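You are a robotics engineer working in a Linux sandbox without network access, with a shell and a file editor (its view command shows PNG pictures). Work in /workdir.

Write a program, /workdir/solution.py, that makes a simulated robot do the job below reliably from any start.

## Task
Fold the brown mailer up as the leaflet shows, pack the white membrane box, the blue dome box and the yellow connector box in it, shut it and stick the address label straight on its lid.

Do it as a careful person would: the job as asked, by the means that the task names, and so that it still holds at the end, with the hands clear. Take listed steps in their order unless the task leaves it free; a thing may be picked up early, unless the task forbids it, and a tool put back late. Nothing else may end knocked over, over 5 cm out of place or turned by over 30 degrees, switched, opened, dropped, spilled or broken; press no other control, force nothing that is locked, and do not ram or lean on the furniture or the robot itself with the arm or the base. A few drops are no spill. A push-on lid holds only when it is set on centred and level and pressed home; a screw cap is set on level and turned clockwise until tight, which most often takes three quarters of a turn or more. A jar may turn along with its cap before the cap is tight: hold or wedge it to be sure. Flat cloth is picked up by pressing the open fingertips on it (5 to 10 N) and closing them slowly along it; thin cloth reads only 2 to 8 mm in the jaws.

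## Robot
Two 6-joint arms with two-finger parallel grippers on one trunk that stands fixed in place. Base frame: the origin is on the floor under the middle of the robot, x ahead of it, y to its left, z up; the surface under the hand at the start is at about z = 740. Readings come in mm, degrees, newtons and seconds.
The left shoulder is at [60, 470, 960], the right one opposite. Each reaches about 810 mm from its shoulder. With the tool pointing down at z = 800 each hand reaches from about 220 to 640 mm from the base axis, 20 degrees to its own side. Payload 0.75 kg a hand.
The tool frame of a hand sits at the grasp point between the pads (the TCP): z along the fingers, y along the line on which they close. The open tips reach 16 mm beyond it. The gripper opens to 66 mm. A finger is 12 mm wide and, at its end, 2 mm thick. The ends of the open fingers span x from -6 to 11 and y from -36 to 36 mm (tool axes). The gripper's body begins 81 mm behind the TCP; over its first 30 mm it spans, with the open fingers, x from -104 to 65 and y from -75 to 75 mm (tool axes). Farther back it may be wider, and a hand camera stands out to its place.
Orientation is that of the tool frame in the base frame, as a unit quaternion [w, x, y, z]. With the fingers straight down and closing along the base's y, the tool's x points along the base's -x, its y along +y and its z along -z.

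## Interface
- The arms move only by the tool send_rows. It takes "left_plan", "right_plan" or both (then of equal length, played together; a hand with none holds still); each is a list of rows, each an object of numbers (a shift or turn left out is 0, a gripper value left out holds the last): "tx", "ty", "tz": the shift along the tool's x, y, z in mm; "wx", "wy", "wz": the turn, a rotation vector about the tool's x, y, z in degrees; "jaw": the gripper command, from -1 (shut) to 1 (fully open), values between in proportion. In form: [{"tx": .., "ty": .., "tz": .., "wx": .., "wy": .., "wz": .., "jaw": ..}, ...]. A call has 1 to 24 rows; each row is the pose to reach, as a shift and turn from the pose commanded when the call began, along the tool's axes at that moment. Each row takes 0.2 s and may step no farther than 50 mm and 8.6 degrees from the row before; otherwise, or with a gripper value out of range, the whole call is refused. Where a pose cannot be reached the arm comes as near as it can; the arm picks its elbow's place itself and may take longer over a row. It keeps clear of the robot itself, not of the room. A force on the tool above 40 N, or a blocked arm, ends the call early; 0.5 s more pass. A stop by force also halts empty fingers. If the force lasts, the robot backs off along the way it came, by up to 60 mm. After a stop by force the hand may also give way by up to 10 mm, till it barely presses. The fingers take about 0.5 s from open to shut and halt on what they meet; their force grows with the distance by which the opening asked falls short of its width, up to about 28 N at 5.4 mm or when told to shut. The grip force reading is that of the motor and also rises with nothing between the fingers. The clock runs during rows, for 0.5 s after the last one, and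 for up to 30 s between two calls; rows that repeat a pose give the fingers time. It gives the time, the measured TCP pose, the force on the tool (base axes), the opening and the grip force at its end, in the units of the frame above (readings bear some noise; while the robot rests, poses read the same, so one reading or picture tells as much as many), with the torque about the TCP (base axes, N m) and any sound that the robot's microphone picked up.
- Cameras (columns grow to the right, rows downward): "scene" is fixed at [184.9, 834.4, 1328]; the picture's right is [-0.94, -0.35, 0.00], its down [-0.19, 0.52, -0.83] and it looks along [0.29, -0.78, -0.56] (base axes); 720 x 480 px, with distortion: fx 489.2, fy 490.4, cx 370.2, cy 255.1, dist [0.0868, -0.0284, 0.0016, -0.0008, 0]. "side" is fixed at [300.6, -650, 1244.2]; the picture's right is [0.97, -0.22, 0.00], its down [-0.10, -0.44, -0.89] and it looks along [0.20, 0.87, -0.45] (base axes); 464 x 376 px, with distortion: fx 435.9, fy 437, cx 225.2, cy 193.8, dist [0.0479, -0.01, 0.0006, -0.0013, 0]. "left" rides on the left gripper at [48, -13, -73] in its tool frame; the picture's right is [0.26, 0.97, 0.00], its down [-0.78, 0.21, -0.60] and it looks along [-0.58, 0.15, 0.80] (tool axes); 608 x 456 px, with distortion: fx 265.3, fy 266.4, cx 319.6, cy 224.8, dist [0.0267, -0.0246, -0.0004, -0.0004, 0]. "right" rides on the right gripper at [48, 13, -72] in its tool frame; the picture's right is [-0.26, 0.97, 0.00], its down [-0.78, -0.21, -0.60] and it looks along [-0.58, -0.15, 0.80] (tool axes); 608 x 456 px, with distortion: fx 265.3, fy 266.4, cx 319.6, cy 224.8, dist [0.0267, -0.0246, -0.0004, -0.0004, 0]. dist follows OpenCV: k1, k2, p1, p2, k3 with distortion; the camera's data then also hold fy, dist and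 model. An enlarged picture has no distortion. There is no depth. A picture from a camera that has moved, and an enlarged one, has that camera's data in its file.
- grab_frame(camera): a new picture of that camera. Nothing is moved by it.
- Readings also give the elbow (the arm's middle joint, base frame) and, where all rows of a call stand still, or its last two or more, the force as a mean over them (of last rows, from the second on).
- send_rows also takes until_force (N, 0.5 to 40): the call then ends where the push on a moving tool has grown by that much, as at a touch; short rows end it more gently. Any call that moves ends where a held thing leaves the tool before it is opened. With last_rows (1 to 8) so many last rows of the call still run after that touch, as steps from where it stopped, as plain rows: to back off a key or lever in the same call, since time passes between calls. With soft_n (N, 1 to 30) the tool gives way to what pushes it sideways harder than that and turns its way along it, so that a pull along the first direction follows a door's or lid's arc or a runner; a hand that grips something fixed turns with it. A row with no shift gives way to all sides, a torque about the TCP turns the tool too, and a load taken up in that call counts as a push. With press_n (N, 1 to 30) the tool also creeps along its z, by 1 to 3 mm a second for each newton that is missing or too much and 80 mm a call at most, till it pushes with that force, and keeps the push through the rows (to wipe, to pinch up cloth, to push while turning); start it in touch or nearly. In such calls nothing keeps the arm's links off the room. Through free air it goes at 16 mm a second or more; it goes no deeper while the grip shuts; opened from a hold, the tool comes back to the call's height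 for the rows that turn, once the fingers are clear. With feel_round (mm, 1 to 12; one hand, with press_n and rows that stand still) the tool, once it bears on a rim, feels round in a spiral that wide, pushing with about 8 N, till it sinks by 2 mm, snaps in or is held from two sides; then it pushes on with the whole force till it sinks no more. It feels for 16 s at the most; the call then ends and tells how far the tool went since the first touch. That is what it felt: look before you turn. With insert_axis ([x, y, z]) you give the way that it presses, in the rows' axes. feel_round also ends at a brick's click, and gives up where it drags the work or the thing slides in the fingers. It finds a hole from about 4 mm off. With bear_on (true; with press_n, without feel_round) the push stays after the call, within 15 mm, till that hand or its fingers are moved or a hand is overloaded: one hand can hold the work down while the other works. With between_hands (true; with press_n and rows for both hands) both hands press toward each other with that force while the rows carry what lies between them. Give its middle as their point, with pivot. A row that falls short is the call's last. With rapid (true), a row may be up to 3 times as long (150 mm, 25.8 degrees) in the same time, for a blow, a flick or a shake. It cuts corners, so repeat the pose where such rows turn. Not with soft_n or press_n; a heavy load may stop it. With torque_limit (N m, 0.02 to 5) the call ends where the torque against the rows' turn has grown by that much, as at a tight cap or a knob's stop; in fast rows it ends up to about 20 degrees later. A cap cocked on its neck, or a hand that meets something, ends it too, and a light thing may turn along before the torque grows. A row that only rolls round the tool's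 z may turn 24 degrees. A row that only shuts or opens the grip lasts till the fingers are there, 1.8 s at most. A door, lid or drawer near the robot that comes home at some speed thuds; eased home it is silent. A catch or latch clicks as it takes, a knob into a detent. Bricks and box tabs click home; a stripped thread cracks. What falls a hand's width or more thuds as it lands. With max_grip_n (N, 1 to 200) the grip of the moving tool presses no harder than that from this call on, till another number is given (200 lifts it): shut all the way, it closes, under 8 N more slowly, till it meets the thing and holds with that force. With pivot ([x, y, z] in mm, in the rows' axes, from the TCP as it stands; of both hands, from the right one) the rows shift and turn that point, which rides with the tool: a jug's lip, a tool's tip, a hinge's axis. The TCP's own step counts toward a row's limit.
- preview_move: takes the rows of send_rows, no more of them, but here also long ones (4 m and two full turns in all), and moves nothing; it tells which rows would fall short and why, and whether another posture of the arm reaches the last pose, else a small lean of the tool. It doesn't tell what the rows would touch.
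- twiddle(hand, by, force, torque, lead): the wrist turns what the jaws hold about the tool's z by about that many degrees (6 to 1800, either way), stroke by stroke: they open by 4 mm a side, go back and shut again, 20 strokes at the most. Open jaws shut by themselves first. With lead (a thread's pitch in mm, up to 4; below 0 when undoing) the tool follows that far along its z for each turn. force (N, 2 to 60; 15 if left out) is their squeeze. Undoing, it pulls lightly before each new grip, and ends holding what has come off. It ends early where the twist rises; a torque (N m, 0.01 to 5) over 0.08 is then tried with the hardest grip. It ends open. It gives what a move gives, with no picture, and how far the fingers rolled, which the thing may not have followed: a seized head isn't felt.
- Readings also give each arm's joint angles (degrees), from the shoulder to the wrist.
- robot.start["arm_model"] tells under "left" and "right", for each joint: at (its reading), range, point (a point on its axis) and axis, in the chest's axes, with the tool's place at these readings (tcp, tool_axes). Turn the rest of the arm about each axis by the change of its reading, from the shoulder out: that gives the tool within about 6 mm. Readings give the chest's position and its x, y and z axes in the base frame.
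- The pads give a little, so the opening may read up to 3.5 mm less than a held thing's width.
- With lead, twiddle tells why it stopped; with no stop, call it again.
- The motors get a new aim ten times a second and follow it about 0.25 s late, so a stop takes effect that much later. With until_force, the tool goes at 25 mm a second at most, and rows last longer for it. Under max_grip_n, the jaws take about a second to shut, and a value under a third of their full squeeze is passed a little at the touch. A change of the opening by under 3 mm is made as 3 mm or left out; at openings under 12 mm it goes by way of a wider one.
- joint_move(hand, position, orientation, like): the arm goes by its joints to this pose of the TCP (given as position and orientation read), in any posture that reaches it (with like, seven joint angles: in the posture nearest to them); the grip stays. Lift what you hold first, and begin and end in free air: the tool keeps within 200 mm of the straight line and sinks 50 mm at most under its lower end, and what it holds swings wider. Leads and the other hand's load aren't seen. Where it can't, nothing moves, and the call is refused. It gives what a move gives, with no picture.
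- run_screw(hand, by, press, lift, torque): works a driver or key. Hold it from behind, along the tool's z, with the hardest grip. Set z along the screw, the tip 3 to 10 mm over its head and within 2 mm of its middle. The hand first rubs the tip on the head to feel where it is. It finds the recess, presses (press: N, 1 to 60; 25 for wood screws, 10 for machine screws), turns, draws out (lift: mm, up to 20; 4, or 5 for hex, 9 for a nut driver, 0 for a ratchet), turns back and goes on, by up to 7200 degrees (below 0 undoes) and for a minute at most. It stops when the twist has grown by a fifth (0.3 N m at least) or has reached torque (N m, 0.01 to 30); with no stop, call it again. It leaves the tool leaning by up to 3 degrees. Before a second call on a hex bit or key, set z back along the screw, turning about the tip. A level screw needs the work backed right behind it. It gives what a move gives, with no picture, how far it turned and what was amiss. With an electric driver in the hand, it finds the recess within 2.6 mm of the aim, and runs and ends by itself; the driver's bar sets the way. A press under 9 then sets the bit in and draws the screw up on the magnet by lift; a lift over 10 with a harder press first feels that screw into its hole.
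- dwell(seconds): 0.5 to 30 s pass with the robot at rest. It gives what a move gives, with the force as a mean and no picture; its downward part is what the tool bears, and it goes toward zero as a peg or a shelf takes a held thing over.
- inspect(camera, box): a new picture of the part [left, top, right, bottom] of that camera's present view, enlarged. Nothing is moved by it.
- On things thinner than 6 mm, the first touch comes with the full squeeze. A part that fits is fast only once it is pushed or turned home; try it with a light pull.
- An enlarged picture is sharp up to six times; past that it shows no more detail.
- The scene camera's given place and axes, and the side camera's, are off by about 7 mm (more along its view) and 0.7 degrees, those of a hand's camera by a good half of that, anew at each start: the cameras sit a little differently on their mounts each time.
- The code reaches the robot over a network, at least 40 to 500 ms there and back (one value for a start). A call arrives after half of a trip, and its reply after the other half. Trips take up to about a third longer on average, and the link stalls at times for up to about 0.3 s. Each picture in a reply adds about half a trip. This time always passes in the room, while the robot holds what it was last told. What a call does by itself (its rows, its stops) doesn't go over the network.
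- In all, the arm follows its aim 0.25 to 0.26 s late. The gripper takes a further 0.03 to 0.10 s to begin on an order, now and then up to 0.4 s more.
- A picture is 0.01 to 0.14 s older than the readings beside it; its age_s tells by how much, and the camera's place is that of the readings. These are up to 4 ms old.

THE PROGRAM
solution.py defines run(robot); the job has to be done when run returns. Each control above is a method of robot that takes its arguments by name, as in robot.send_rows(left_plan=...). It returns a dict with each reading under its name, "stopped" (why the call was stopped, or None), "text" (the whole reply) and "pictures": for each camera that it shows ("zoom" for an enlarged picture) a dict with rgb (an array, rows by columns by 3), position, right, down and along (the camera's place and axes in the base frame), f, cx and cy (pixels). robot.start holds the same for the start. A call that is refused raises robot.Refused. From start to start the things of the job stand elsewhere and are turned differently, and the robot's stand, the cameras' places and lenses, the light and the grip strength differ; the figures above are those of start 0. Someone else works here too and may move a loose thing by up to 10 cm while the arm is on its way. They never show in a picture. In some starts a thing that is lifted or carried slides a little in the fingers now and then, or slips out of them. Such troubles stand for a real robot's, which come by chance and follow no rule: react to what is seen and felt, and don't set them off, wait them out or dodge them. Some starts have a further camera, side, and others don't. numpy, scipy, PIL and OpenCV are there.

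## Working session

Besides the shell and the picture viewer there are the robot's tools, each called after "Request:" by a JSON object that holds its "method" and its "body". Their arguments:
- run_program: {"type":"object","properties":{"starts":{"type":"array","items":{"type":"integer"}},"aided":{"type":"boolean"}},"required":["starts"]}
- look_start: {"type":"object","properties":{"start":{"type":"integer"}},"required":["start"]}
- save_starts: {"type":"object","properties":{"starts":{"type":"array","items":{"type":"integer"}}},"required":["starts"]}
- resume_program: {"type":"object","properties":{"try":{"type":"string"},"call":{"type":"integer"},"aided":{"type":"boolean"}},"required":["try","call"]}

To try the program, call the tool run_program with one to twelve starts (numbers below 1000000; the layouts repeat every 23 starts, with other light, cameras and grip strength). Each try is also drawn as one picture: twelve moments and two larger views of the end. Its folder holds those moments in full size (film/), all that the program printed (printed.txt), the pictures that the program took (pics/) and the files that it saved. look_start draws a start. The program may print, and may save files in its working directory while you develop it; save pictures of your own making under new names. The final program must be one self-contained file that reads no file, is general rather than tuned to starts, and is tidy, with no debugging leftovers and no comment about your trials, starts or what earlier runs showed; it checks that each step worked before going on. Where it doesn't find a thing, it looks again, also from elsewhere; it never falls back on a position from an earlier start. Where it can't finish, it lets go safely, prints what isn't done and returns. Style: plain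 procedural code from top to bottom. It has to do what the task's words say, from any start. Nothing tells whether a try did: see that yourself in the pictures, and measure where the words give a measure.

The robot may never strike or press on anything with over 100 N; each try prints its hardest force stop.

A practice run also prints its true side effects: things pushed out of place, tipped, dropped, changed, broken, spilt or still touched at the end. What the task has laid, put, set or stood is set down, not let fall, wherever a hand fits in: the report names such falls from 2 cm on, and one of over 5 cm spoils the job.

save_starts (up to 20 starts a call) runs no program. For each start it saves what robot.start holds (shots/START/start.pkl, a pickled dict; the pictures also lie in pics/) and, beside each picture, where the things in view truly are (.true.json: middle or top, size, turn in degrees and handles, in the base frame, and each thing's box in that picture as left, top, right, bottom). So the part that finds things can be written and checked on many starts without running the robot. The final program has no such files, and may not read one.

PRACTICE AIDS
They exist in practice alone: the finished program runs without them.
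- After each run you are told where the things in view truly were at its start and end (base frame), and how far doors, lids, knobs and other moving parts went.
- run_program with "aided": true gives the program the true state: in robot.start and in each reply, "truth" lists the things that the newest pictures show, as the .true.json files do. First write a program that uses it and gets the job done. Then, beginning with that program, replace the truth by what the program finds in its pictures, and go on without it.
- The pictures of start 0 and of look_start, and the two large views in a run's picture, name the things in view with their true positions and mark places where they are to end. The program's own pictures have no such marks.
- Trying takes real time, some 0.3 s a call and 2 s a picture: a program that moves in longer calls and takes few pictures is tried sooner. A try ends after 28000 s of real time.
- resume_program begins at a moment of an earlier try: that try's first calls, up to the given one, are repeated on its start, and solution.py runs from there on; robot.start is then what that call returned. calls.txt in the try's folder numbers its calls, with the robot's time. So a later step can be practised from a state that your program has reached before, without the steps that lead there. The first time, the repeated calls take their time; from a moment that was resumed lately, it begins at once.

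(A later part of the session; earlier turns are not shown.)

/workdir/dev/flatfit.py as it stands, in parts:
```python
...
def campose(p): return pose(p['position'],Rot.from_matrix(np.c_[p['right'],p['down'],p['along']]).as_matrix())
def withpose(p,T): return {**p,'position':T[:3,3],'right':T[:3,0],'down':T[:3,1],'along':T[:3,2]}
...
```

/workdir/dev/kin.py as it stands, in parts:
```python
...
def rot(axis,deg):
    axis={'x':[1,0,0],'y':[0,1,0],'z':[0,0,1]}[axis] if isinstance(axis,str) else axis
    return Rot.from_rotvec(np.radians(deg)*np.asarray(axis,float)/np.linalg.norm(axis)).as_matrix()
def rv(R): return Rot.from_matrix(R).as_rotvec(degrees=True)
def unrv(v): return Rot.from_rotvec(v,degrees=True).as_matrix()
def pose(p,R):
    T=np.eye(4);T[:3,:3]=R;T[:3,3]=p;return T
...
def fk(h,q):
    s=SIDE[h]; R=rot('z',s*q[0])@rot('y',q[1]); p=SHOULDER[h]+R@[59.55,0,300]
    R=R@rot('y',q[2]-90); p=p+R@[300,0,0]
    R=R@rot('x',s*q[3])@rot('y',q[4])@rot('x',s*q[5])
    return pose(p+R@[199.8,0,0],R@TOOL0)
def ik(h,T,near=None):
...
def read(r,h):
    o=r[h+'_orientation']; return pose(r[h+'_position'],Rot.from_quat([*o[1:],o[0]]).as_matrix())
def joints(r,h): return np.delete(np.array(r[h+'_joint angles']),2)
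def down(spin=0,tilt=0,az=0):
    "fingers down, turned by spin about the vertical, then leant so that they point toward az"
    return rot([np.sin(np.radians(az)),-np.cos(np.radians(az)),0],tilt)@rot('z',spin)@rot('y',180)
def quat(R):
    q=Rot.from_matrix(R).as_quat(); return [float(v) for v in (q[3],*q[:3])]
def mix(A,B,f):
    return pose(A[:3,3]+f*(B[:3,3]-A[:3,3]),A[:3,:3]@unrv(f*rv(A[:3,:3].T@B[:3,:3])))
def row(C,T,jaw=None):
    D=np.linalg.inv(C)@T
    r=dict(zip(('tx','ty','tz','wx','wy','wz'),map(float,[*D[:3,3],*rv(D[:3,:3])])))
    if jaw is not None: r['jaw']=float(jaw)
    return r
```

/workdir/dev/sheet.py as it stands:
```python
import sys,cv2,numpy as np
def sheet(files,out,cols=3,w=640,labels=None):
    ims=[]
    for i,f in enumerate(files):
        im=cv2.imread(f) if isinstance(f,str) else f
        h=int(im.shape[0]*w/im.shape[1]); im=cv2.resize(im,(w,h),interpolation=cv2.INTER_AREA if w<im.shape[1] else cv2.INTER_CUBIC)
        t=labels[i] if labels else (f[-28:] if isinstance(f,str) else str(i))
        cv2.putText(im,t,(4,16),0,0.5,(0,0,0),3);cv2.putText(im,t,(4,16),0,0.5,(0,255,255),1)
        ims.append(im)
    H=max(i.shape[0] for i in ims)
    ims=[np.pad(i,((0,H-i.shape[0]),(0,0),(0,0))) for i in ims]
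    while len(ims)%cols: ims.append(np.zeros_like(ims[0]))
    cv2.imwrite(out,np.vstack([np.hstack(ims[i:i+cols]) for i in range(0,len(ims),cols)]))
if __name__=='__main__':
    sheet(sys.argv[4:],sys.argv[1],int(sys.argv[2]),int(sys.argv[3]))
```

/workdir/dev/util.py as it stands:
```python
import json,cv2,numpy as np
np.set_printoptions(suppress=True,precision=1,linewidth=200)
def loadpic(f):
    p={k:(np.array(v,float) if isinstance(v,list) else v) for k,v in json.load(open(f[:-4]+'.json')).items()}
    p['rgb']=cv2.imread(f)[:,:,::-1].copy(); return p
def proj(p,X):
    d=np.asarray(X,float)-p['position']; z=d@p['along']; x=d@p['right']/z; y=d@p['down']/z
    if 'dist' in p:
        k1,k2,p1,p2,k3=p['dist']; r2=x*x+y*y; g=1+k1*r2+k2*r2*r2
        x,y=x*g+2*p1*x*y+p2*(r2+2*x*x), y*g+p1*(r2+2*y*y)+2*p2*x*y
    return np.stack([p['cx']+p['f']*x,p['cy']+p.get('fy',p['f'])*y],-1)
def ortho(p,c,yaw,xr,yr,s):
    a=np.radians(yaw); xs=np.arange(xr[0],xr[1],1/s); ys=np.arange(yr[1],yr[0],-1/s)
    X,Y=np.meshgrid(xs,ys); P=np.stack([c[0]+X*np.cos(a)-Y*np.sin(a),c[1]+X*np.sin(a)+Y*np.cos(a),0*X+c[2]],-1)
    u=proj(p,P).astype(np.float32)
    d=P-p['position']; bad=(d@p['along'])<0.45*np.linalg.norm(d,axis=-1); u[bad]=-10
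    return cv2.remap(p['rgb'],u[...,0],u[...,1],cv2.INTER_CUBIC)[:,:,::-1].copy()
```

Request:
{"method": "run_program", "body": {"starts": [12]}}

```text
start 12: the program ran to its end; ended at 40 s after 34 calls; force stops 0; side effects: none; picture: runs/007_start12/film.png
truly, at the start (base frame, mm): brown mailer middle [395.0, 18.0, 741.0], turned -88.0 degrees; white membrane box middle [310.0, 208.0, 748.0], turned -102.0 degrees; brown mailer inside top [399.0, 18.0, 743.0], turned -88.0 degrees; blue dome box middle [494.0, 276.0, 748.0], turned -14.0 degrees; yellow connector box middle [623.0, 177.0, 748.0], turned -95.0 degrees; address label middle [299.0, -358.0, 815.0], turned -80.0 degrees; brown mailer right front ear middle [328.0, -95.0, 741.0], turned to -0.0 degrees (shut 90.0, open 0.0); brown mailer right outer wall middle [400.0, -100.0, 741.0], turned to -0.0 degrees (shut 90.0, open 0.0); brown mailer right wall top middle [401.0, -128.0, 741.0], turned to 0.0 degrees (shut 90.0, open 0.0); brown mailer right inner wall middle [402.0, -155.0, 741.0], turned to 0.0 degrees (shut 90.0, open 0.0); brown mailer front wall middle [322.0, 15.0, 741.0], turned to 0.0 degrees (shut 90.0, open 0.0); brown mailer right back ear middle [471.0, -90.0, 741.0], turned to 0.0 degrees (shut 90.0, open 0.0); brown mailer back wall middle [468.0, 21.0, 741.0], turned to -0.0 degrees (shut 90.0, open 0.0); brown mailer left inner wall middle [388.0, 191.0, 741.0], turned to 0.0 degrees (shut 90.0, open 0.0); brown mailer left wall top middle [389.0, 164.0, 741.0], turned to 0.0 degrees (shut 90.0, open 0.0); brown mailer right lid wing middle [544.0, -76.0, 741.0], turned to 0.0 degrees (shut 90.0, open 0.0)
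truly, at the end (base frame, mm): brown mailer middle [395.0, 18.0, 741.0], turned -88.0 degrees; white membrane box middle [310.0, 208.0, 748.0], turned -102.0 degrees; brown mailer inside top [399.0, 18.0, 743.0], turned -88.0 degrees; blue dome box middle [494.0, 276.0, 748.0], turned -14.0 degrees; yellow connector box middle [623.0, 177.0, 748.0], turned -95.0 degrees; address label middle [299.0, -358.0, 815.0], turned -80.0 degrees; brown mailer left outer wall middle [390.0, 136.0, 741.0], turned to -0.0 degrees (shut 90.0, open 0.0); brown mailer left wall top middle [389.0, 164.0, 741.0], turned to 0.0 degrees (shut 90.0, open 0.0); brown mailer right wall top middle [401.0, -128.0, 741.0], turned to 0.0 degrees (shut 90.0, open 0.0); brown mailer left inner wall middle [388.0, 191.0, 741.0], turned to 0.0 degrees (shut 90.0, open 0.0); brown mailer right outer wall middle [400.0, -100.0, 741.0], turned to -0.0 degrees (shut 90.0, open 0.0); brown mailer right inner wall middle [402.0, -155.0, 741.0], turned to 0.0 degrees (shut 90.0, open 0.0); brown mailer left front ear middle [319.0, 126.0, 741.0], turned to -0.0 degrees (shut 90.0, open 0.0); brown mailer right front ear middle [328.0, -95.0, 741.0], turned to -0.0 degrees (shut 90.0, open 0.0); brown mailer left back ear middle [462.0, 131.0, 741.0], turned to 0.0 degrees (shut 90.0, open 0.0); brown mailer right back ear middle [471.0, -90.0, 741.0], turned to 0.0 degrees (shut 90.0, open 0.0)
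truly, parts that move: brown mailer right front ear turns from 90 (shut) to 0 (open) degrees: -0 at the start, -0 to -0 on the way, -0 at the end; brown mailer right outer wall turns from 90 (shut) to 0 (open) degrees: -0 at the start, -0 to -0 on the way, -0 at the end; brown mailer right wall top turns from 90 (shut) to 0 (open) degrees: 0 at the start, 0 to 0 on the way, 0 at the end; brown mailer right inner wall turns from 90 (shut) to 0 (open) degrees: 0 at the start, 0 to 0 on the way, 0 at the end; brown mailer front wall turns from 90 (shut) to 0 (open) degrees: 0 at the start, 0 to 0 on the way, 0 at the end; brown mailer right back ear turns from 90 (shut) to 0 (open) degrees: 0 at the start, 0 to 0 on the way, 0 at the end; brown mailer back wall turns from 90 (shut) to 0 (open) degrees: -0 at the start, -0 to -0 on the way, -0 at the end; brown mailer left inner wall turns from 90 (shut) to 0 (open) degrees: 0 at the start, 0 to 0 on the way, 0 at the end
```

```bash
cd /workdir; cat runs/007_start12/out.txt
```

```text
5.3  0.00 [-0.07  0.34 -0.00 -0.23  0.24  0.27] [ 0.10  1.68 -0.07  0.44  0.28 -0.32] [ 0.05  1.69 -0.12  0.36  0.41 -0.21] [2.4, 2.5, -2.7]
6.0  0.00 [-0.07  0.40 -0.08 -0.33  0.35  0.31] [ 0.10  1.65 -0.03  0.44  0.28 -0.31] [ 0.05  1.69 -0.12  0.36  0.41 -0.21] [3.6, 3.1, -1.8]
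6.8  0.50 [-0.13  0.14  0.43 -0.31 -0.13 -0.06] [-0.09  1.16 -0.15 -0.47 -0.08  0.62] [-0.15  1.19 -0.12 -0.34 -0.09  0.39] [2.4, 1.4, -0.4]
7.5  1.00 [-0.12  0.22  0.83 -0.08 -0.32 -0.23] [-0.16  0.66 -0.18 -0.59 -0.23  0.29] [-0.15  0.69 -0.22 -0.54 -0.19  0.19] [0.7, 0.9, 0.3]
8.3  1.50 [-0.19  0.17  0.94 -0.12 -0.43 -0.15] [-0.12  0.34 -0.06 -0.41 -0.26 -0.19] [-0.05  0.29 -0.02 -0.64 -0.19  0.09] [0.2, 0.4, 0.6]
9.0  2.00 [-0.20  0.27  0.95  0.04 -0.52 -0.19] [-0.24  0.29 -0.12 -0.19  0.08 -0.12] [-0.25  0.29 -0.12 -0.24  0.01 -0.21] [0.0, -0.6, 1.1]
9.8  2.50 [-0.13  0.22  0.86 -0.13 -0.35  0.09] [-0.12  0.16  0.07 -0.64 -0.28  0.68] [-0.15  0.19  0.08 -0.74 -0.29  0.69] [0.5, -0.4, 0.4]
10.5  3.00 [-0.22  0.42  0.64 -0.30 -0.03 -0.12] [-0.28  0.02  0.06 -0.45 -0.01 -0.01] [-0.25  0.09  0.08 -0.44  0.01 -0.01] [1.0, -0.2, 0.5]
11.3  3.00 [-0.20  0.52  0.60 -0.14 -0.03 -0.15] [-0.23  0.15  0.01 -0.51  0.15  0.02] [-0.25  0.19  0.08 -0.44  0.01  0.09] [0.5, 0.7, 1.1]
12.0  3.00 [-0.21  0.56  0.55 -0.16 -0.02 -0.14] [-0.21  0.15  0.05 -0.60  0.11  0.29] [-0.25  0.19  0.08 -0.44  0.01  0.09] [0.0, -0.8, 1.4]
12.8  3.00 [-0.19  0.55  0.53 -0.17 -0.01 -0.11] [-0.19  0.15  0.10 -0.58  0.05  0.28] [-0.25  0.19  0.08 -0.44  0.01  0.09] [0.0, 0.8, 1.0]
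13.5  2.50 [ 0.06  1.07  0.04  0.42  0.27 -0.25] [-0.12  0.74  0.56  0.78  0.47 -0.93] [-0.05  0.69  0.58  0.46  0.41 -0.61] [0.0, 0.5, 0.6]
14.4  2.00 [-0.08  1.54 -0.07  0.02  0.46  0.07] [ 0.02  1.19  0.74  0.75  0.20 -0.92] [ 0.05  1.19  0.78  0.46  0.21 -0.61] [0.2, 1.0, -1.6]
15.1  1.50 [-0.04  1.78 -0.11 -0.06  0.59  0.17] [ 0.11  1.59  1.07  0.16 -0.06 -0.12] [ 0.05  1.59  1.08  0.36  0.01 -0.31] [-0.4, -0.1, -1.1]
15.9  1.00 [-0.06  1.85 -0.18  0.13  0.60 -0.15] [ 0.16  1.61  1.03  0.42  0.08 -0.35] [ 0.25  1.69  0.88 -0.04  0.11  0.19] [-0.3, -0.2, -2.7]
16.6  0.50 [ 0.07  1.78 -0.12 -0.09  0.33 -0.07] [-0.02  1.70  0.88  0.52  0.16 -0.41] [ 0.05  1.69  0.78 -0.04  0.21  0.09] [0.4, 1.1, -3.0]
17.4  0.00 [ 0.06  1.85 -0.23 -0.25  0.48  0.46] [ 0.09  1.67  0.92  0.39 -0.13 -0.40] [ 0.15  1.69  0.88 -0.04  0.01 -0.11] [0.3, 1.2, -1.8]
18.1 -0.50 [ 0.10  1.82 -0.16  0.02  0.42  0.11] [ 0.25  1.76  0.68 -0.44  0.33  0.57] [ 0.25  1.79  0.68 -0.54  0.41  0.69] [0.4, 0.3, -3.6]
18.9 -1.00 [ 0.11  1.87 -0.38 -0.12  0.65  0.35] [-0.01  1.66  0.75  0.41  0.47 -0.44] [ 0.05  1.69  0.78 -0.04  0.41 -0.11] [-0.8, -0.3, -2.1]
19.7 -1.00 [ 0.08  1.84 -0.38 -0.31  0.50  0.27] [ 0.05  1.61  0.84 -0.04  0.19  0.03] [ 0.05  1.69  0.78  0.06  0.41 -0.11] [-0.9, 0.1, -2.2]
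20.4 -1.00 [ 0.13  1.65 -0.11 -0.39  0.30  0.49] [ 0.05  1.62  0.73 -0.10  0.29  0.08] [ 0.05  1.59  0.68  0.06  0.41 -0.11] [-0.5, 0.5, -2.1]
21.2 -1.00 [ 0.13  1.63 -0.08 -0.37  0.29  0.47] [-0.02  1.59  0.76  0.61  0.20 -0.64] [ 0.05  1.59  0.68  0.06  0.41 -0.11] [-0.3, 0.4, -2.2]
23.3  3.00 [-0.13  0.39  0.81 -0.18 -0.37 -0.08] [ 0.07  0.22 -0.17 -1.09 -0.04  1.25] [ 0.05  0.29 -0.22 -1.24  0.01  1.29] [0.1, 0.8, 0.6]
24.1  3.00 [-0.16  0.42  0.81  0.08 -0.39 -0.34] [ 0.10  0.26 -0.21 -1.51  0.08  1.58] [ 0.05  0.29 -0.12 -1.34  0.01  1.39] [1.2, 0.0, 1.7]
26.2 -1.00 [ 0.06  1.75 -0.09  0.15  0.31 -0.04] [ 0.03  1.81  0.59  0.38  0.50 -0.44] [ 0.05  1.79  0.58 -0.14  0.41  0.09] [-0.2, 0.4, -1.8]
27.0 -1.00 [ 0.02  1.71 -0.05  0.16  0.32 -0.08] [ 0.04  1.78  0.58  0.34  0.40 -0.31] [ 0.05  1.79  0.58 -0.14  0.41  0.09] [-0.5, -0.1, -2.0]
27.9  3.00 [ 0.24  0.24  0.83 -0.61 -0.54  0.36] [-0.13  0.06 -0.14 -0.57 -0.09  0.08] [-0.05  0.09 -0.12 -0.94 -0.09  0.39] [1.0, 0.5, 1.9]
28.7  3.00 [ 0.21  0.30  0.73 -0.50 -0.43  0.29] [-0.13  0.07  0.07 -0.57 -0.06  0.16] [-0.05  0.09  0.08 -0.84 -0.09  0.49] [0.7, 0.7, 1.5]
29.6 -1.00 [ 0.14  1.75 -0.16 -0.19  0.33  0.33] [ 0.10  1.65  1.14 -0.87  0.06  1.08] [ 0.05  1.69  1.08 -0.74  0.21  0.79] [0.3, 0.5, -1.4]
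30.4 -1.00 [ 0.09  1.75 -0.10 -0.13  0.35  0.06] [ 0.07  1.60  1.05 -1.34  0.07  1.06] [ 0.05  1.59  0.98 -1.14  0.21  0.89] [0.2, -0.6, -2.2]
34.9 -1.00 [ 0.17  1.66 -0.05 -0.47  0.33  0.51] [ 0.00  1.49  0.85 -0.80  0.14  0.59] [ 0.05  1.49  0.78 -1.14  0.11  0.89] [0.3, 0.3, -1.8]
39.5 -1.00 [ 0.14  1.55  0.08 -0.28  0.26  0.22] [ 0.05  1.42  0.74 -1.39  0.10  1.17] [ 0.05  1.39  0.68 -1.24  0.11  0.89] [0.3, -0.2, -1.8]
```

```bash
cd /workdir; cat > tmp/an4.py <<'E'
import sys,pickle; sys.path.insert(0,'/workdir/dev')
from flatfit import *
from sheet import sheet
cams={(14,'left'):[-0.47,3.82,1.44,-0.11,0.18,0.13],(12,'left'):[1.94,0.44,9.91,0.28,0.36,0.24],(18,'left'):[0.53,-0.81,1.19,0.32,-0.01,0],(14,'right'):[4.04,-1.11,5.49,-0.07,-0.26,-0.23],(12,'right'):[-1.51,2.00,-5.40,0.02,0.02,0],(18,'right'):[1.30,-1.51,-2.16,0.13,0.25,0.19]}
rows=[[],[]]
for (s,h),x in cams.items():
    st,log=pickle.load(open(f'/workdir/runs/006_start{s}/log.pkl','rb'))
    L=[l for l in log if l['h']==h and 'pic' in l]
    im=np.mean([l['pic']['rgb'] for l in L],0); im=(255*(im/255)**0.5).astype(np.uint8)
    C=np.linalg.inv(read(L[0]['r2'],h))@campose(L[0]['pic']); 
    if s==14:
        Cs=np.mean([np.linalg.inv(read(l['r'],h))@campose(l['pic']) for l in L],0); print(h,np.round(Cs,4).tolist())
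    p=withpose({**L[0]['pic'],'rgb':im},C@pose(x[:3],unrv(x[3:])))
    for k,y in enumerate((33,-33)):
        X,Z=np.meshgrid(np.arange(-30,30,.2),np.arange(25,-75,-.2)); u=proj(p,np.stack([X,0*X+y,Z],-1)).astype(np.float32)
        o=cv2.remap(im,u[...,0],u[...,1],cv2.INTER_LINEAR)[:,:,::-1].copy()
        o[::,::50]=(0,160,0);o[25::50]=(0,160,0);o[:,150]=(0,0,255);o[125]=(0,0,255); rows[k].append(o)
cv2.imwrite('tmp/a.png',np.vstack([np.hstack(r) for r in rows]))
E
python3 tmp/an4.py
```

```text
left [[0.255, -0.7758, -0.5772, 48.3224], [0.9669, 0.2048, 0.152, -13.3364], [0.0003, -0.5968, 0.8023, -71.0921], [0.0, 0.0, 0.0, 1.0]]
right [[-0.2572, -0.7753, -0.5768, 47.8849], [0.9664, -0.2064, -0.1536, 13.2942], [0.0, -0.5969, 0.8023, -72.7512], [0.0, 0.0, 0.0, 1.0]]
```

View /workdir/tmp/a.png

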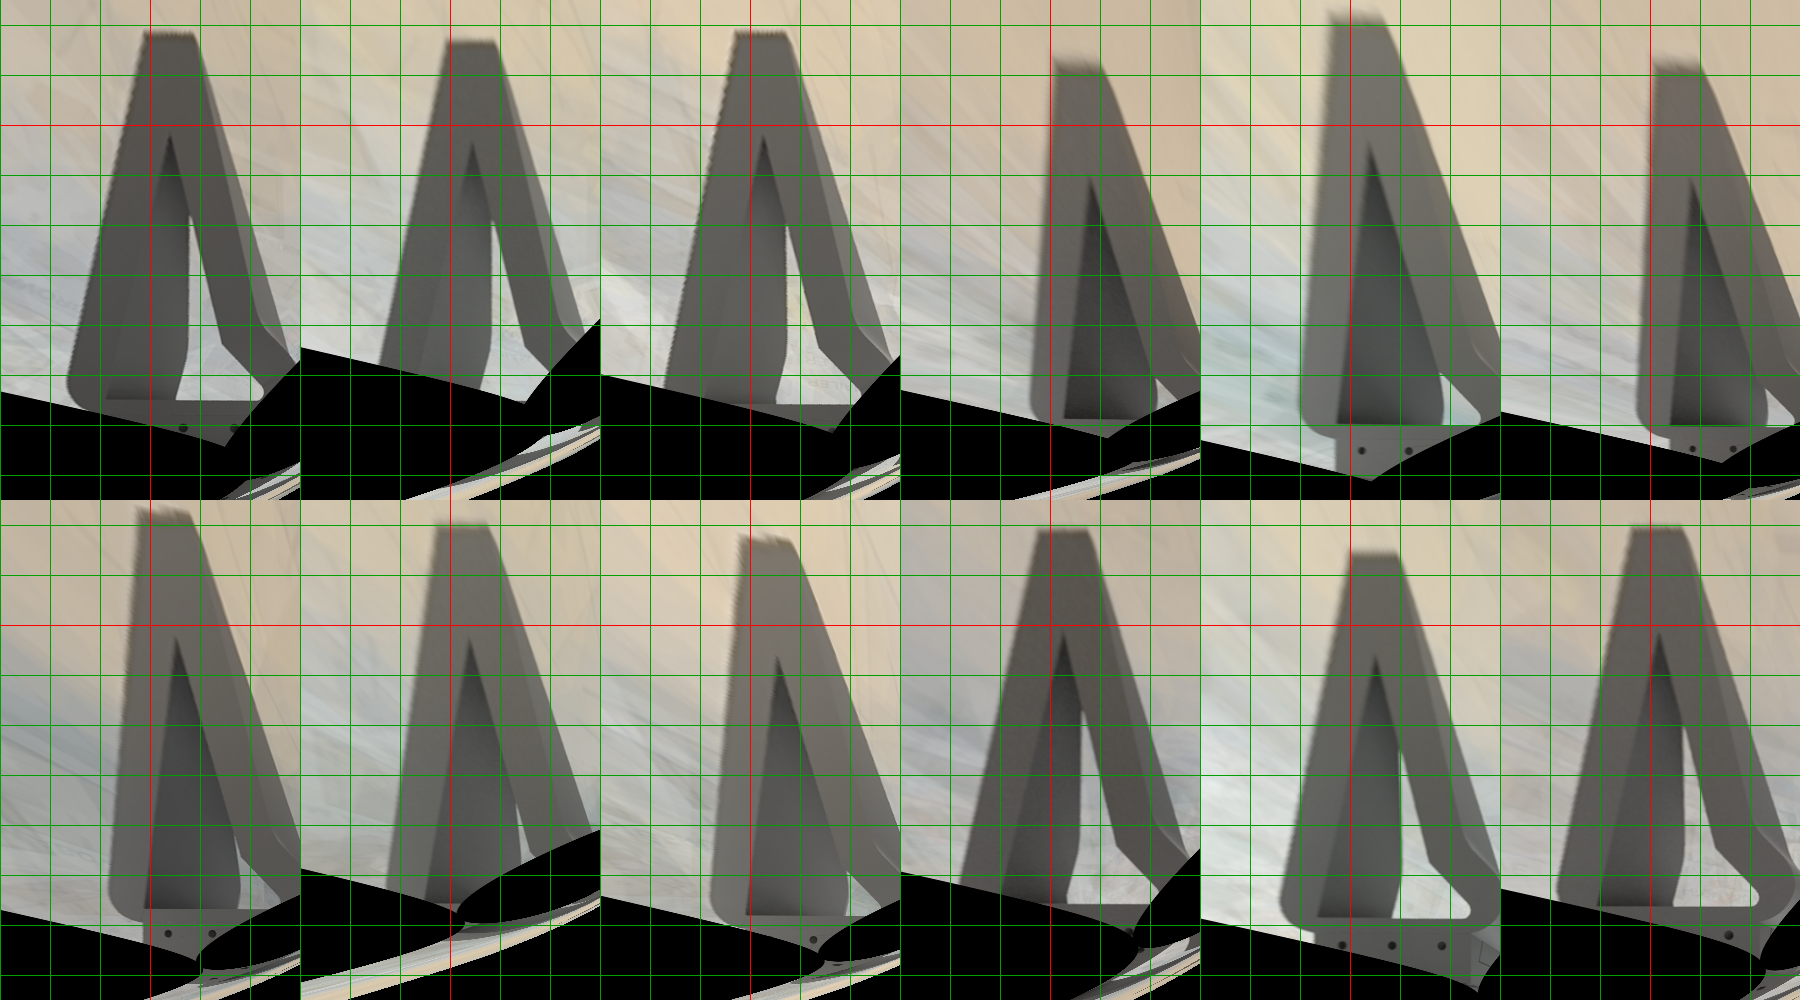

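```bash
cd /workdir
cat > dev/arm.py <<'E'
from kin import *
HANDS=('left','right')
TIP=pose([4,0,16.5],np.eye(3)); UNTIP=np.linalg.inv(TIP)
DRAG=np.array([.12,.75,.52,.25,.3,.15])
S={'off':{h:np.zeros(6) for h in HANDS},'cmd':{},'goal':{},'way':{h:np.zeros(6) for h in HANDS},'bias':{h:np.zeros(6) for h in HANDS},'sounds':[]}
def sag(q):
    u,f=np.sin(np.radians(q[1]+UA)),np.sin(np.radians(q[1]+q[2]))
    return np.array([0,.75*u+.55*f,.6*f,0,0,0])
def tip(h):
    q=joints(S['r'],h); F=fk(h,q)
    T=fk(h,q+S['off'][h]); T[:3,3]+=np.array(S['r'][h+'_position'])-F[:3,3]
    return T@TIP
def jump(h,T):
    C=fk(h,ik(h,T@UNTIP)-S['off'][h]-sag(ik(h,T@UNTIP)))
    S['r']=S['robot'].joint_move(hand=h,position=list(C[:3,3]),orientation=quat(C[:3,:3]))
    S['cmd'][h]=C; S['goal'][h]=T
def span(A,B,speed,turn):
    return max(np.linalg.norm(B[:3,3]-A[:3,3])/speed,np.linalg.norm(rv(A[:3,:3].T@B[:3,:3]))/turn)
def play(paths,jaws={},**kw):
    n=max(len(p) for p in paths.values()); cmds={}
    for h,path in paths.items():
        path=path+[path[-1]]*(n-len(path)); q=joints(S['r'],h); cmds[h]=[]; way=S['way'][h]
        for T in path:
            qn=ik(h,T@UNTIP,q)-S['off'][h]
            way=np.clip(way+(qn-q)/.12,-1,1); q=qn
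            cmds[h].append(fk(h,q-sag(q)+DRAG*way+S['bias'][h]))
        S['way'][h]=way; S['goal'][h]=path[-1]
    for i in range(0,n,24):
        plans={}; far=False
        for h in cmds:
            part=cmds[h][i:i+24]
            plans[h+'_plan']=[row(S['cmd'][h],C,jaws[h]/33-1 if h in jaws else None) for C in part]
            far|=max(span(A,B,49,8.5) for A,B in zip([S['cmd'][h]]+part,part))>1
            S['cmd'][h]=part[-1]
        S['r']=S['robot'].send_rows(**plans,**kw,**({'rapid':True} if far else {}))
        hook()
def hook(): pass
def move(speed=200,turn=60,jaws={},**goals):
    goals={h:[S['goal'][h]]+(list(g) if isinstance(g,list) else [g]) for h,g in goals.items()}
    times={h:np.cumsum([0]+[span(A,B,speed,turn)+1e-6 for A,B in zip(g,g[1:])]) for h,g in goals.items()}
    n=int(np.ceil(max(t[-1] for t in times.values())/.2)); paths={}
    for h,g in goals.items():
        at=np.interp(np.arange(1,n+1)/n*times[h][-1],times[h],np.arange(len(g)))
        paths[h]=[mix(g[min(int(a),len(g)-2)],g[min(int(a),len(g)-2)+1],a-min(int(a),len(g)-2)) for a in at]
    play(paths,jaws)
def settle(*hands,tol=1.0,tries=3):
    for _ in range(tries):
        bad=[h for h in hands if np.linalg.norm(tip(h)[:3,3]-S['goal'][h][:3,3])>tol]
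        if not bad: return
        for h in bad:
            q=joints(S['r'],h); e=ik(h,S['goal'][h]@UNTIP,q)-ik(h,tip(h)@UNTIP,q)
            S['bias'][h]=np.clip(S['bias'][h]+.7*e*(e*S['way'][h]>0),-.6,.6)
        play({h:[S['goal'][h]] for h in bad})
E
cat > dev/lab.py <<'E'
import arm,pickle,time
from arm import *
from util import proj
np.set_printoptions(suppress=True,precision=1,linewidth=220,floatmode='fixed')
OUT=open('out.txt','w')
def log(*a): print(*a,file=OUT,flush=True)
def thing(n): 
    for t in S['r']['truth']:
        if t['name']==n: return t
def trueM():
    m=thing('brown mailer'); return pose([*m['centre'][:2],740],rot('z',m['yaw']))
def angles():
    return ' '.join(sorted(''.join(w[0] for w in t['name'].split()[2:])+'=%.0f'%t['now'] for t in S['r']['truth'] if 'now' in t and abs(t['now'])>.5))
def state(tag=''):
    r=S['r']; m=thing('brown mailer'); I=np.linalg.inv(S['M'])
    extra=[f'{k}: {v}' for k,v in r.items() if not k.startswith(('left_','right_','chest','left joints','right joints')) and k not in('t','text','pictures','truth','arm_model') and v]
    log('%.0f'%r['t'],tag,*[f"{h[0]}{(I@tip(h))[:3,3]}e{(I@tip(h))[:3,3]-(I@S['goal'][h])[:3,3]}" for h in HANDS],m and (m['centre'],m['yaw'],m['tilt']),angles(),*extra)
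def zoom(cam,X,w):
    p=S['cams'][cam]; u=proj(p,X); H,W=p['rgb'].shape[:2]; k=w*p['f']/np.linalg.norm(X-p['position'])
    r=S['robot'].inspect(camera=cam,box=[max(0,int(u[0]-k)),max(0,int(u[1]-k*H/W)),min(W,int(u[0]+k)),min(H,int(u[1]+k*H/W))])
    S['r']['truth']=r['truth']
def W(x,y,z): return (S['M']@[x,y,z,1])[:3]
def P(x,y,z,spin=0,tilt=0,az=0,fy=0):
    R=S['M'][:3,:3]@down(spin,tilt,az); return pose(W(x,y,z)-fy*R[:,1],R)
OFFS={12:{'left':[0.23,-0.21,0.01,-0.18,0.48,3.49],'right':[1.44,0.20,-0.29,-2.36,-1.22,-2.68]}}
def begin(robot,s):
    S['robot']=robot;S['r']=robot.start;S['cams']=pickle.load(open(f'/workdir/shots/{s}/start.pkl','rb'))['pictures']
    S['off']={h:np.array(v) for h,v in OFFS[s].items()}; S['M']=trueM()
    for h in HANDS: jump(h,tip(h))
    arm.hook=state
E
cat > solution.py <<'E'
import sys
sys.path.insert(0,'/workdir/dev')
from lab import *
def run(robot):
    begin(robot,12)
    # spin in mailer frame: 90 = start orientation (closing along mailer x)
    move(left=P(-30,0,30,45,15,45),right=P(215,25,30,90,45,180,-34),jaws={'left':30})
    settle('left','right')
    zoom('scene',W(120,0,20),130)
    for z in (8,3,0,-3,-6): move(left=P(-30,0,z,45,15,45),right=P(210,25,z+2,90,45,180,-34),speed=40)
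    for x in (200,196,193,190,186,182): move(right=P(x,25,-3,90,45,180,-34),speed=30)
    zoom('scene',W(120,0,20),130)
    for x,z in ((182,2),(180,6),(177,11),(170,18),(160,25)): move(right=P(x,25,z,90,45,180,-34),speed=30)
    zoom('scene',W(120,0,20),130)
    for a in (30,45,60,75,90,105):
        move(right=P(95+70*np.cos(np.radians(a)),25,70*np.sin(np.radians(a)),90,45,180,-34),speed=50)
    zoom('scene',W(120,0,20),130)
    move(right=P(200,25,60,90,45,180,-34),speed=80)
    zoom('scene',W(120,0,20),130)
    for t in (1,3,10): S['r']=robot.dwell(seconds=t); state()
E
```

```text
(no output)
```

Request:
{"method": "run_program", "body": {"starts": [12], "aided": true}}

```text
start 12: the program ran to its end; ended at 44 s after 37 calls; force stops 0; side effects: pk box is still touched; picture: runs/008_start12/film.png
truly, at the start (base frame, mm): brown mailer middle [395.0, 18.0, 741.0], turned -88.0 degrees; white membrane box middle [310.0, 208.0, 748.0], turned -102.0 degrees; brown mailer inside top [399.0, 18.0, 743.0], turned -88.0 degrees; blue dome box middle [494.0, 276.0, 748.0], turned -14.0 degrees; yellow connector box middle [623.0, 177.0, 748.0], turned -95.0 degrees; address label middle [299.0, -358.0, 815.0], turned -80.0 degrees; brown mailer right front ear middle [328.0, -95.0, 741.0], turned to -0.0 degrees (shut 90.0, open 0.0); brown mailer right outer wall middle [400.0, -100.0, 741.0], turned to -0.0 degrees (shut 90.0, open 0.0); brown mailer right wall top middle [401.0, -128.0, 741.0], turned to 0.0 degrees (shut 90.0, open 0.0); brown mailer right inner wall middle [402.0, -155.0, 741.0], turned to 0.0 degrees (shut 90.0, open 0.0); brown mailer front wall middle [322.0, 15.0, 741.0], turned to 0.0 degrees (shut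 90.0, open 0.0); brown mailer right back ear middle [471.0, -90.0, 741.0], turned to 0.0 degrees (shut 90.0, open 0.0); brown mailer back wall middle [468.0, 21.0, 741.0], turned to -0.0 degrees (shut 90.0, open 0.0); brown mailer left inner wall middle [388.0, 191.0, 741.0], turned to 0.0 degrees (shut 90.0, open 0.0); brown mailer left wall top middle [389.0, 164.0, 741.0], turned to 0.0 degrees (shut 90.0, open 0.0); brown mailer right lid wing middle [544.0, -76.0, 741.0], turned to 0.0 degrees (shut 90.0, open 0.0)
truly, at the end (base frame, mm): brown mailer middle [402.0, 17.0, 741.0], turned -86.0 degrees; white membrane box middle [310.0, 208.0, 748.0], turned -102.0 degrees; brown mailer inside top [406.0, 18.0, 743.0], turned -86.0 degrees; blue dome box middle [494.0, 276.0, 748.0], turned -14.0 degrees; yellow connector box middle [623.0, 177.0, 748.0], turned -95.0 degrees; address label middle [299.0, -358.0, 815.0], turned -80.0 degrees; brown mailer back wall middle [475.0, 22.0, 742.0], turned to 0.0 degrees (shut 90.0, open 0.0); brown mailer front wall middle [330.0, 13.0, 742.0], turned to 0.3 degrees (shut 90.0, open 0.0); brown mailer right inner wall middle [413.0, -154.0, 749.0], turned to 19.9 degrees (shut 90.0, open 0.0); brown mailer left outer wall middle [395.0, 135.0, 742.0], turned to 0.5 degrees (shut 90.0, open 0.0); brown mailer right wall top middle [412.0, -128.0, 742.0], turned to -1.0 degrees (shut 90.0, open 0.0); brown mailer left back ear middle [467.0, 132.0, 742.0], turned to 0.2 degrees (shut 90.0, open 0.0); brown mailer left front ear middle [324.0, 123.0, 742.0], turned to 0.1 degrees (shut 90.0, open 0.0); brown mailer right outer wall middle [410.0, -100.0, 742.0], turned to 0.1 degrees (shut 90.0, open 0.0); brown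 mailer left wall top middle [393.0, 163.0, 742.0], turned to -0.0 degrees (shut 90.0, open 0.0); brown mailer right back ear middle [481.0, -88.0, 742.0], turned to 0.0 degrees (shut 90.0, open 0.0)
truly, parts that move: brown mailer right front ear turns from 90 (shut) to 0 (open) degrees: -0 at the start, -0 to -0 on the way, -0 at the end; brown mailer right outer wall turns from 90 (shut) to 0 (open) degrees: -0 at the start, -0.1 to 1.6 on the way, 0.1 at the end; brown mailer right wall top turns from 90 (shut) to 0 (open) degrees: 0 at the start, -1 to 13.9 on the way, -1 at the end; brown mailer right inner wall turns from 90 (shut) to 0 (open) degrees: 0 at the start, 0 to 42.4 on the way, 19.9 at the end; brown mailer front wall turns from 90 (shut) to 0 (open) degrees: 0 at the start, 0 to 0.3 on the way, 0.3 at the end; brown mailer right back ear turns from 90 (shut) to 0 (open) degrees: 0 at the start, 0 to 0 on the way, 0 at the end; brown mailer back wall turns from 90 (shut) to 0 (open) degrees: -0 at the start, -0 to 0.1 on the way, 0 at the end; brown mailer left inner wall turns from 90 (shut) to 0 (open) degrees: 0 at the start, 0 to 0 on the way, 0 at the end
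```

```bash
cd /workdir; cat > dev/last.sh <<'E'
d=$(ls -d /workdir/runs/*/ | tail -1); cd $d; tail -n ${1:-100} out.txt; tail -5 printed.txt | cut -c1-300
python3 /workdir/dev/sheet.py /workdir/tmp/a.png ${2:-3} ${3:-500} $(ls pics/*.png | grep -v 000_ | tail -${4:-12})
E
bash dev/last.sh 100 2 600
```

```text
4  l[-28.4   2.4  30.4]e[1.6 2.4 0.4] r[192.8  23.9  52.2]e[ 1.9 -1.1 -1.9] ([395.0, 18.0, 741.0], -88.0, 0) 
5  l[-28.7   1.6  29.4]e[ 1.3  1.6 -0.6] r[191.4  25.2  53.1]e[ 0.4  0.2 -0.9] ([395.0, 18.0, 741.0], -88.0, 0) 
6  l[-30.9  -0.3  27.7]e[-0.9 -0.3 -2.3] r[190.5  26.3  54.1]e[-0.4  1.3  0.0] ([395.0, 18.0, 741.0], -88.0, 0) 
7  l[-31.5  -1.1  28.1]e[-1.5 -1.1 -1.9] r[191.1  25.1  52.3]e[ 0.1  0.1 -1.7] ([395.0, 18.0, 741.0], -88.0, 0) 
8  l[-30.1  -0.5   8.7]e[-0.1 -0.5  0.7] r[184.8  26.5  33.0]e[-1.1  1.5 -1.1] ([395.0, 18.0, 741.0], -88.0, 0) 
9  l[-28.4  -1.0   4.8]e[ 1.6 -1.0  1.8] r[184.7  24.9  29.1]e[-1.3 -0.1  0.1] ([395.0, 17.0, 742.0], -88.0, 0) 
10  l[-27.6   0.5   4.4]e[2.4 0.5 4.4] r[185.3  25.4  25.6]e[-0.6  0.4 -0.5] ([396.0, 17.0, 741.0], -88.0, 0) 
10  l[-27.0   1.0   4.2]e[3.0 1.0 7.2] r[185.9  26.4  24.4]e[-0.0  1.4  1.3] ([396.0, 16.0, 741.0], -88.0, 0) 
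11  l[-25.8   2.1   4.3]e[ 4.2  2.1 10.3] r[185.8  27.1  24.6]e[-0.2  2.1  4.6] ([397.0, 15.0, 741.0], -88.0, 0) 
12  l[-25.6   2.3   4.2]e[ 4.4  2.3 10.2] r[183.4  31.3  24.3]e[7.4 6.3 3.2] ([398.0, 15.0, 741.0], -88.0, 0) 
13  l[-25.4   2.4   4.3]e[ 4.6  2.4 10.3] r[180.6  33.3  24.4]e[8.6 8.3 3.3] ([398.0, 15.0, 741.0], -88.0, 0) 
14  l[-25.3   2.4   4.3]e[ 4.7  2.4 10.3] r[179.0  34.6  24.1]e[10.0  9.6  3.0] ([398.0, 15.0, 741.0], -88.0, 0) 
14  l[-25.2   2.5   4.3]e[ 4.8  2.5 10.3] r[177.1  35.3  24.4]e[11.1 10.3  3.3] ([398.0, 15.0, 741.0], -88.0, 0) 
15  l[-25.2   2.6   4.3]e[ 4.8  2.6 10.3] r[174.2  36.5  24.5]e[12.3 11.5  3.5] ([398.0, 15.0, 741.0], -88.0, 0) 
16  l[-25.1   2.6   4.4]e[ 4.9  2.6 10.4] r[172.4  37.5  24.3]e[14.4 12.5  3.2] ([398.0, 14.0, 741.0], -88.0, 0) 
17  l[-25.1   2.6   4.4]e[ 4.9  2.6 10.4] r[172.3  37.2  24.2]e[14.3 12.2 -1.9] ([398.0, 14.0, 741.0], -88.0, 0) 
17  l[-25.0   2.6   4.4]e[ 5.0  2.6 10.4] r[172.1  36.8  27.9]e[16.1 11.8 -2.1] ([398.0, 14.0, 741.0], -88.0, 0) riw=1 row=1 rwt=1
18  l[-25.1   2.7   4.4]e[ 4.9  2.7 10.4] r[171.6  37.0  32.1]e[18.6 12.0 -2.9] ([398.0, 15.0, 741.0], -88.0, 0) riw=3 row=2 rwt=3
19  l[-25.4   3.7   4.2]e[ 4.6  3.7 10.2] r[168.8  40.0  39.1]e[22.8 15.0 -3.0] ([399.0, 15.0, 741.0], -87.0, 0) riw=9 rwt=8
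20  l[-26.8   5.5   4.2]e[ 3.2  5.5 10.2] r[161.5  44.5  49.0]e[25.5 19.5 -0.0] ([401.0, 18.0, 741.0], -86.0, 0) riw=16 rwt=14
22  l[-26.8   5.6   4.2]e[ 3.2  5.6 10.2] r[147.4  43.6  64.9]e[15.9 18.6  5.9] ([402.0, 19.0, 741.0], -86.0, 0) riw=42 rwt=13
22  l[-26.7   5.7   4.3]e[ 3.3  5.7 10.3] r[118.0  23.3  73.8]e[-2.5 -1.7  0.2] ([402.0, 19.0, 741.0], -86.0, 0) riw=20 rwt=-1
23  l[-26.5   5.7   4.3]e[ 3.5  5.7 10.3] r[106.1  24.3  84.0]e[ 0.2 -0.7 -0.7] ([402.0, 18.0, 741.0], -86.0, 0) riw=20 rwt=-1
24  l[-26.4   5.8   4.3]e[ 3.6  5.8 10.3] r[89.0 24.6 92.3]e[-0.1 -0.4  0.7] ([402.0, 18.0, 741.0], -86.0, 0) riw=20 rwt=-1
25  l[-26.4   5.8   4.3]e[ 3.6  5.8 10.3] r[71.1 24.6 93.6]e[ 0.1 -0.4 -0.4] ([402.0, 18.0, 741.0], -86.0, 0) riw=20 rwt=-1
26  l[-26.4   5.9   4.3]e[ 3.6  5.9 10.3] r[52.2 24.5 91.8]e[-0.6 -0.5  0.2] ([402.0, 18.0, 741.0], -86.0, 0) riw=20 rwt=-1
29  l[-26.3   5.9   4.2]e[ 3.7  5.9 10.2] r[176.1  24.5  83.1]e[ 0.2 -0.5 -1.0] ([402.0, 18.0, 741.0], -86.0, 0) riw=20 rwt=-1
30  l[-26.2   6.0   4.2]e[ 3.8  6.0 10.2] r[176.3  23.9  83.2]e[ 0.4 -1.1 -0.9] ([402.0, 18.0, 741.0], -86.0, 0) riw=20 rwt=-1
34  l[-26.0   6.1   4.2]e[ 4.0  6.1 10.2] r[176.4  23.8  83.6]e[ 0.5 -1.2 -0.5] ([402.0, 18.0, 741.0], -86.0, 0) riw=20 rwt=-1
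44  l[-25.5   6.1   4.2]e[ 4.5  6.1 10.2] r[176.7  23.0  84.5]e[ 0.8 -2.0  0.4] ([402.0, 17.0, 741.0], -86.0, 0) riw=20 rwt=-1
```

View /workdir/tmp/a.png

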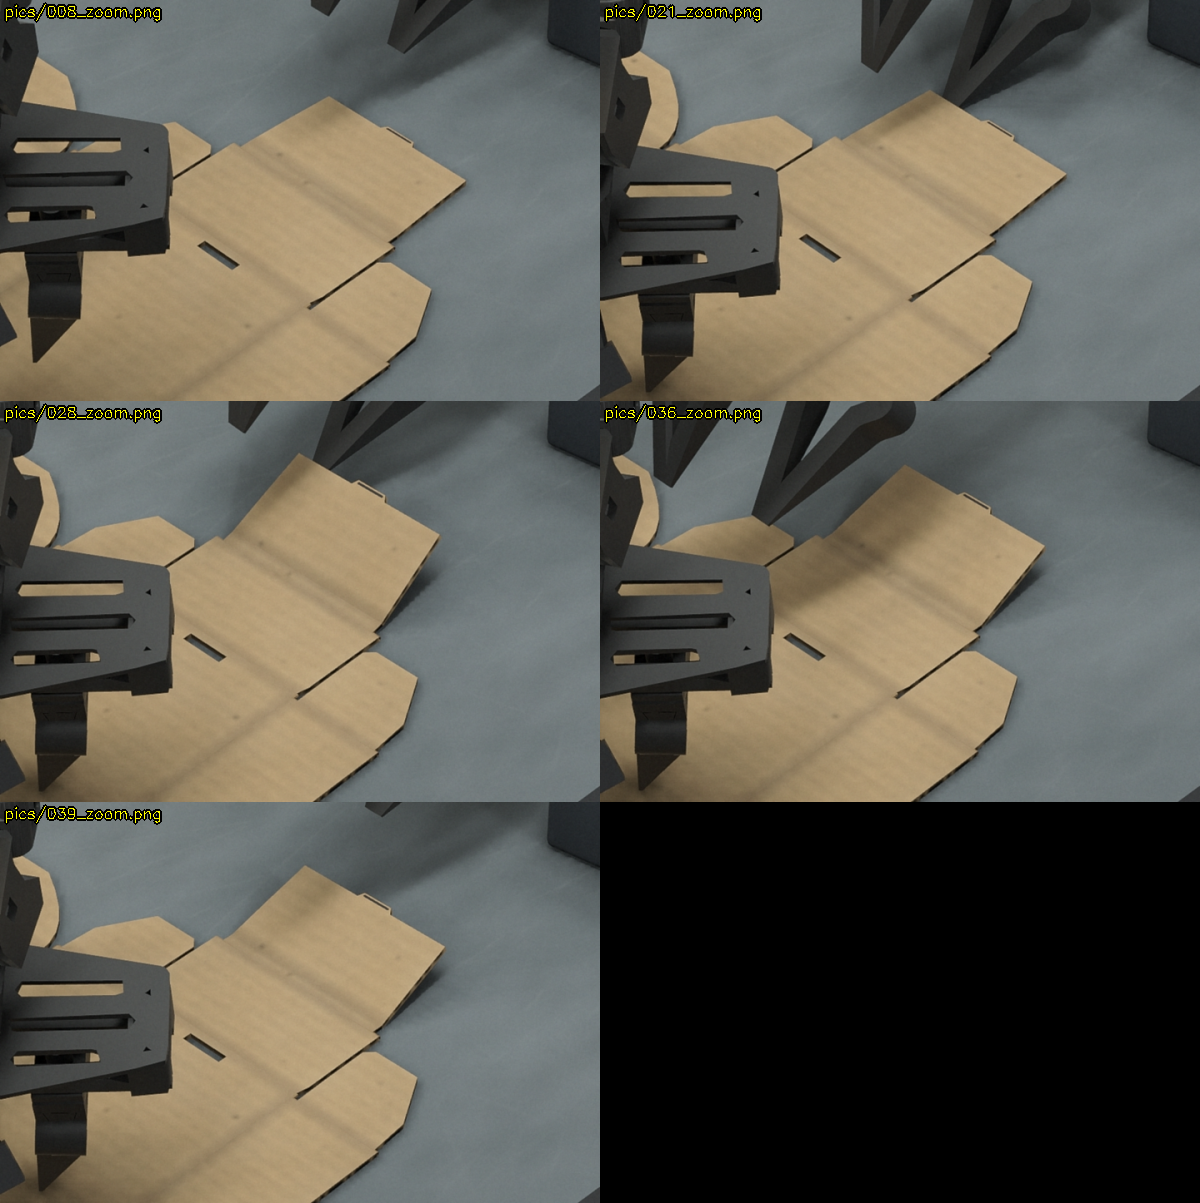

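```bash
cd /workdir
python3 - <<'E'
s=open('/workdir/dev/arm.py').read()
s=s.replace("'sounds':[]}","'sounds':[],'push':{h:np.zeros(3) for h in HANDS}}\nSTIFF=np.array([43,265,227,78,37,10.4])")
s=s.replace("def tip(h):","""def lever(h,q):
    p=(fk(h,q)@TIP)[:3,3]
    return np.array([(fk(h,q+d)@TIP)[:3,3]-p for d in np.eye(6)*.01])/np.radians(10)
def tip(h):""")
s=s.replace("def play(paths,jaws={},**kw):","def play(paths,jaws={},push={},**kw):")
s=s.replace("""        for T in path:
""","""        F0=S['push'][h]; F1=S['push'][h]=np.array(push.get(h,F0),float)
        for k,T in enumerate(path):
""")
s=s.replace("+S['bias'][h]))","+np.degrees(lever(h,q)@(F0+(F1-F0)*(k+1)/n)/STIFF)))")
s=s.replace("def move(speed=200,turn=60,jaws={},**goals):","def move(speed=200,turn=60,jaws={},push={},**goals):").replace("    play(paths,jaws)\n","    play(paths,jaws,push)\n")
s=s[:s.index('def settle')]
open('/workdir/dev/arm.py','w').write(s)
E
cat >> dev/lab.py <<'E'
def V(x,y,z): return S['M'][:3,:3]@[x,y,z]
def cs(a): return np.cos(np.radians(a))
def sn(a): return np.sin(np.radians(a))
E
cat > solution.py <<'E'
import sys
sys.path.insert(0,'/workdir/dev')
from lab import *
def run(robot):
    begin(robot,12)
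    L=lambda z:P(-50,10,z,0,30,0)
    R=lambda y,z,t=45:P(35,y,z,180,t,90,-34)
    move(left=L(30),right=R(-110,30),jaws={'left':40})
    move(left=L(3),right=R(-104,2),speed=50)
    move(left=L(3),right=R(-104,0),push={'left':[0,0,-15]})
    zoom('scene',W(0,-50,20),130)
    move(right=R(-97,0),push={'right':V(0,2,0)},speed=20)
    for a in (10,20,30): move(right=R(-48.5-49*cs(a),49*sn(a)),speed=30)
    zoom('scene',W(0,-50,20),130)
    move(right=R(-48.5-49*cs(45),49*sn(45)),speed=30)
    move(right=R(-110,30),push={'right':V(0,0,0)},speed=50)
    move(right=[R(-110,8),R(-85,10)],speed=50)
    zoom('scene',W(0,-50,20),130)
    def A(a,r=36): return R(-48.5-r*cs(a)-2.5*sn(a),1.5+r*sn(a)-2.5*cs(a),min(45,110-a*.7))
    move(right=[A(a) for a in (30,45,60)],speed=50)
    move(right=[A(a) for a in (45,25)],speed=50)
    for top in (90,110,130,150):
        move(right=[A(a) for a in range(top-50,top+1,10)],speed=50)
        if top==130: zoom('scene',W(0,-50,20),130)
        move(right=[A(a) for a in range(top,top-51,-10)],speed=50)
E
```

```text
(no output)
```

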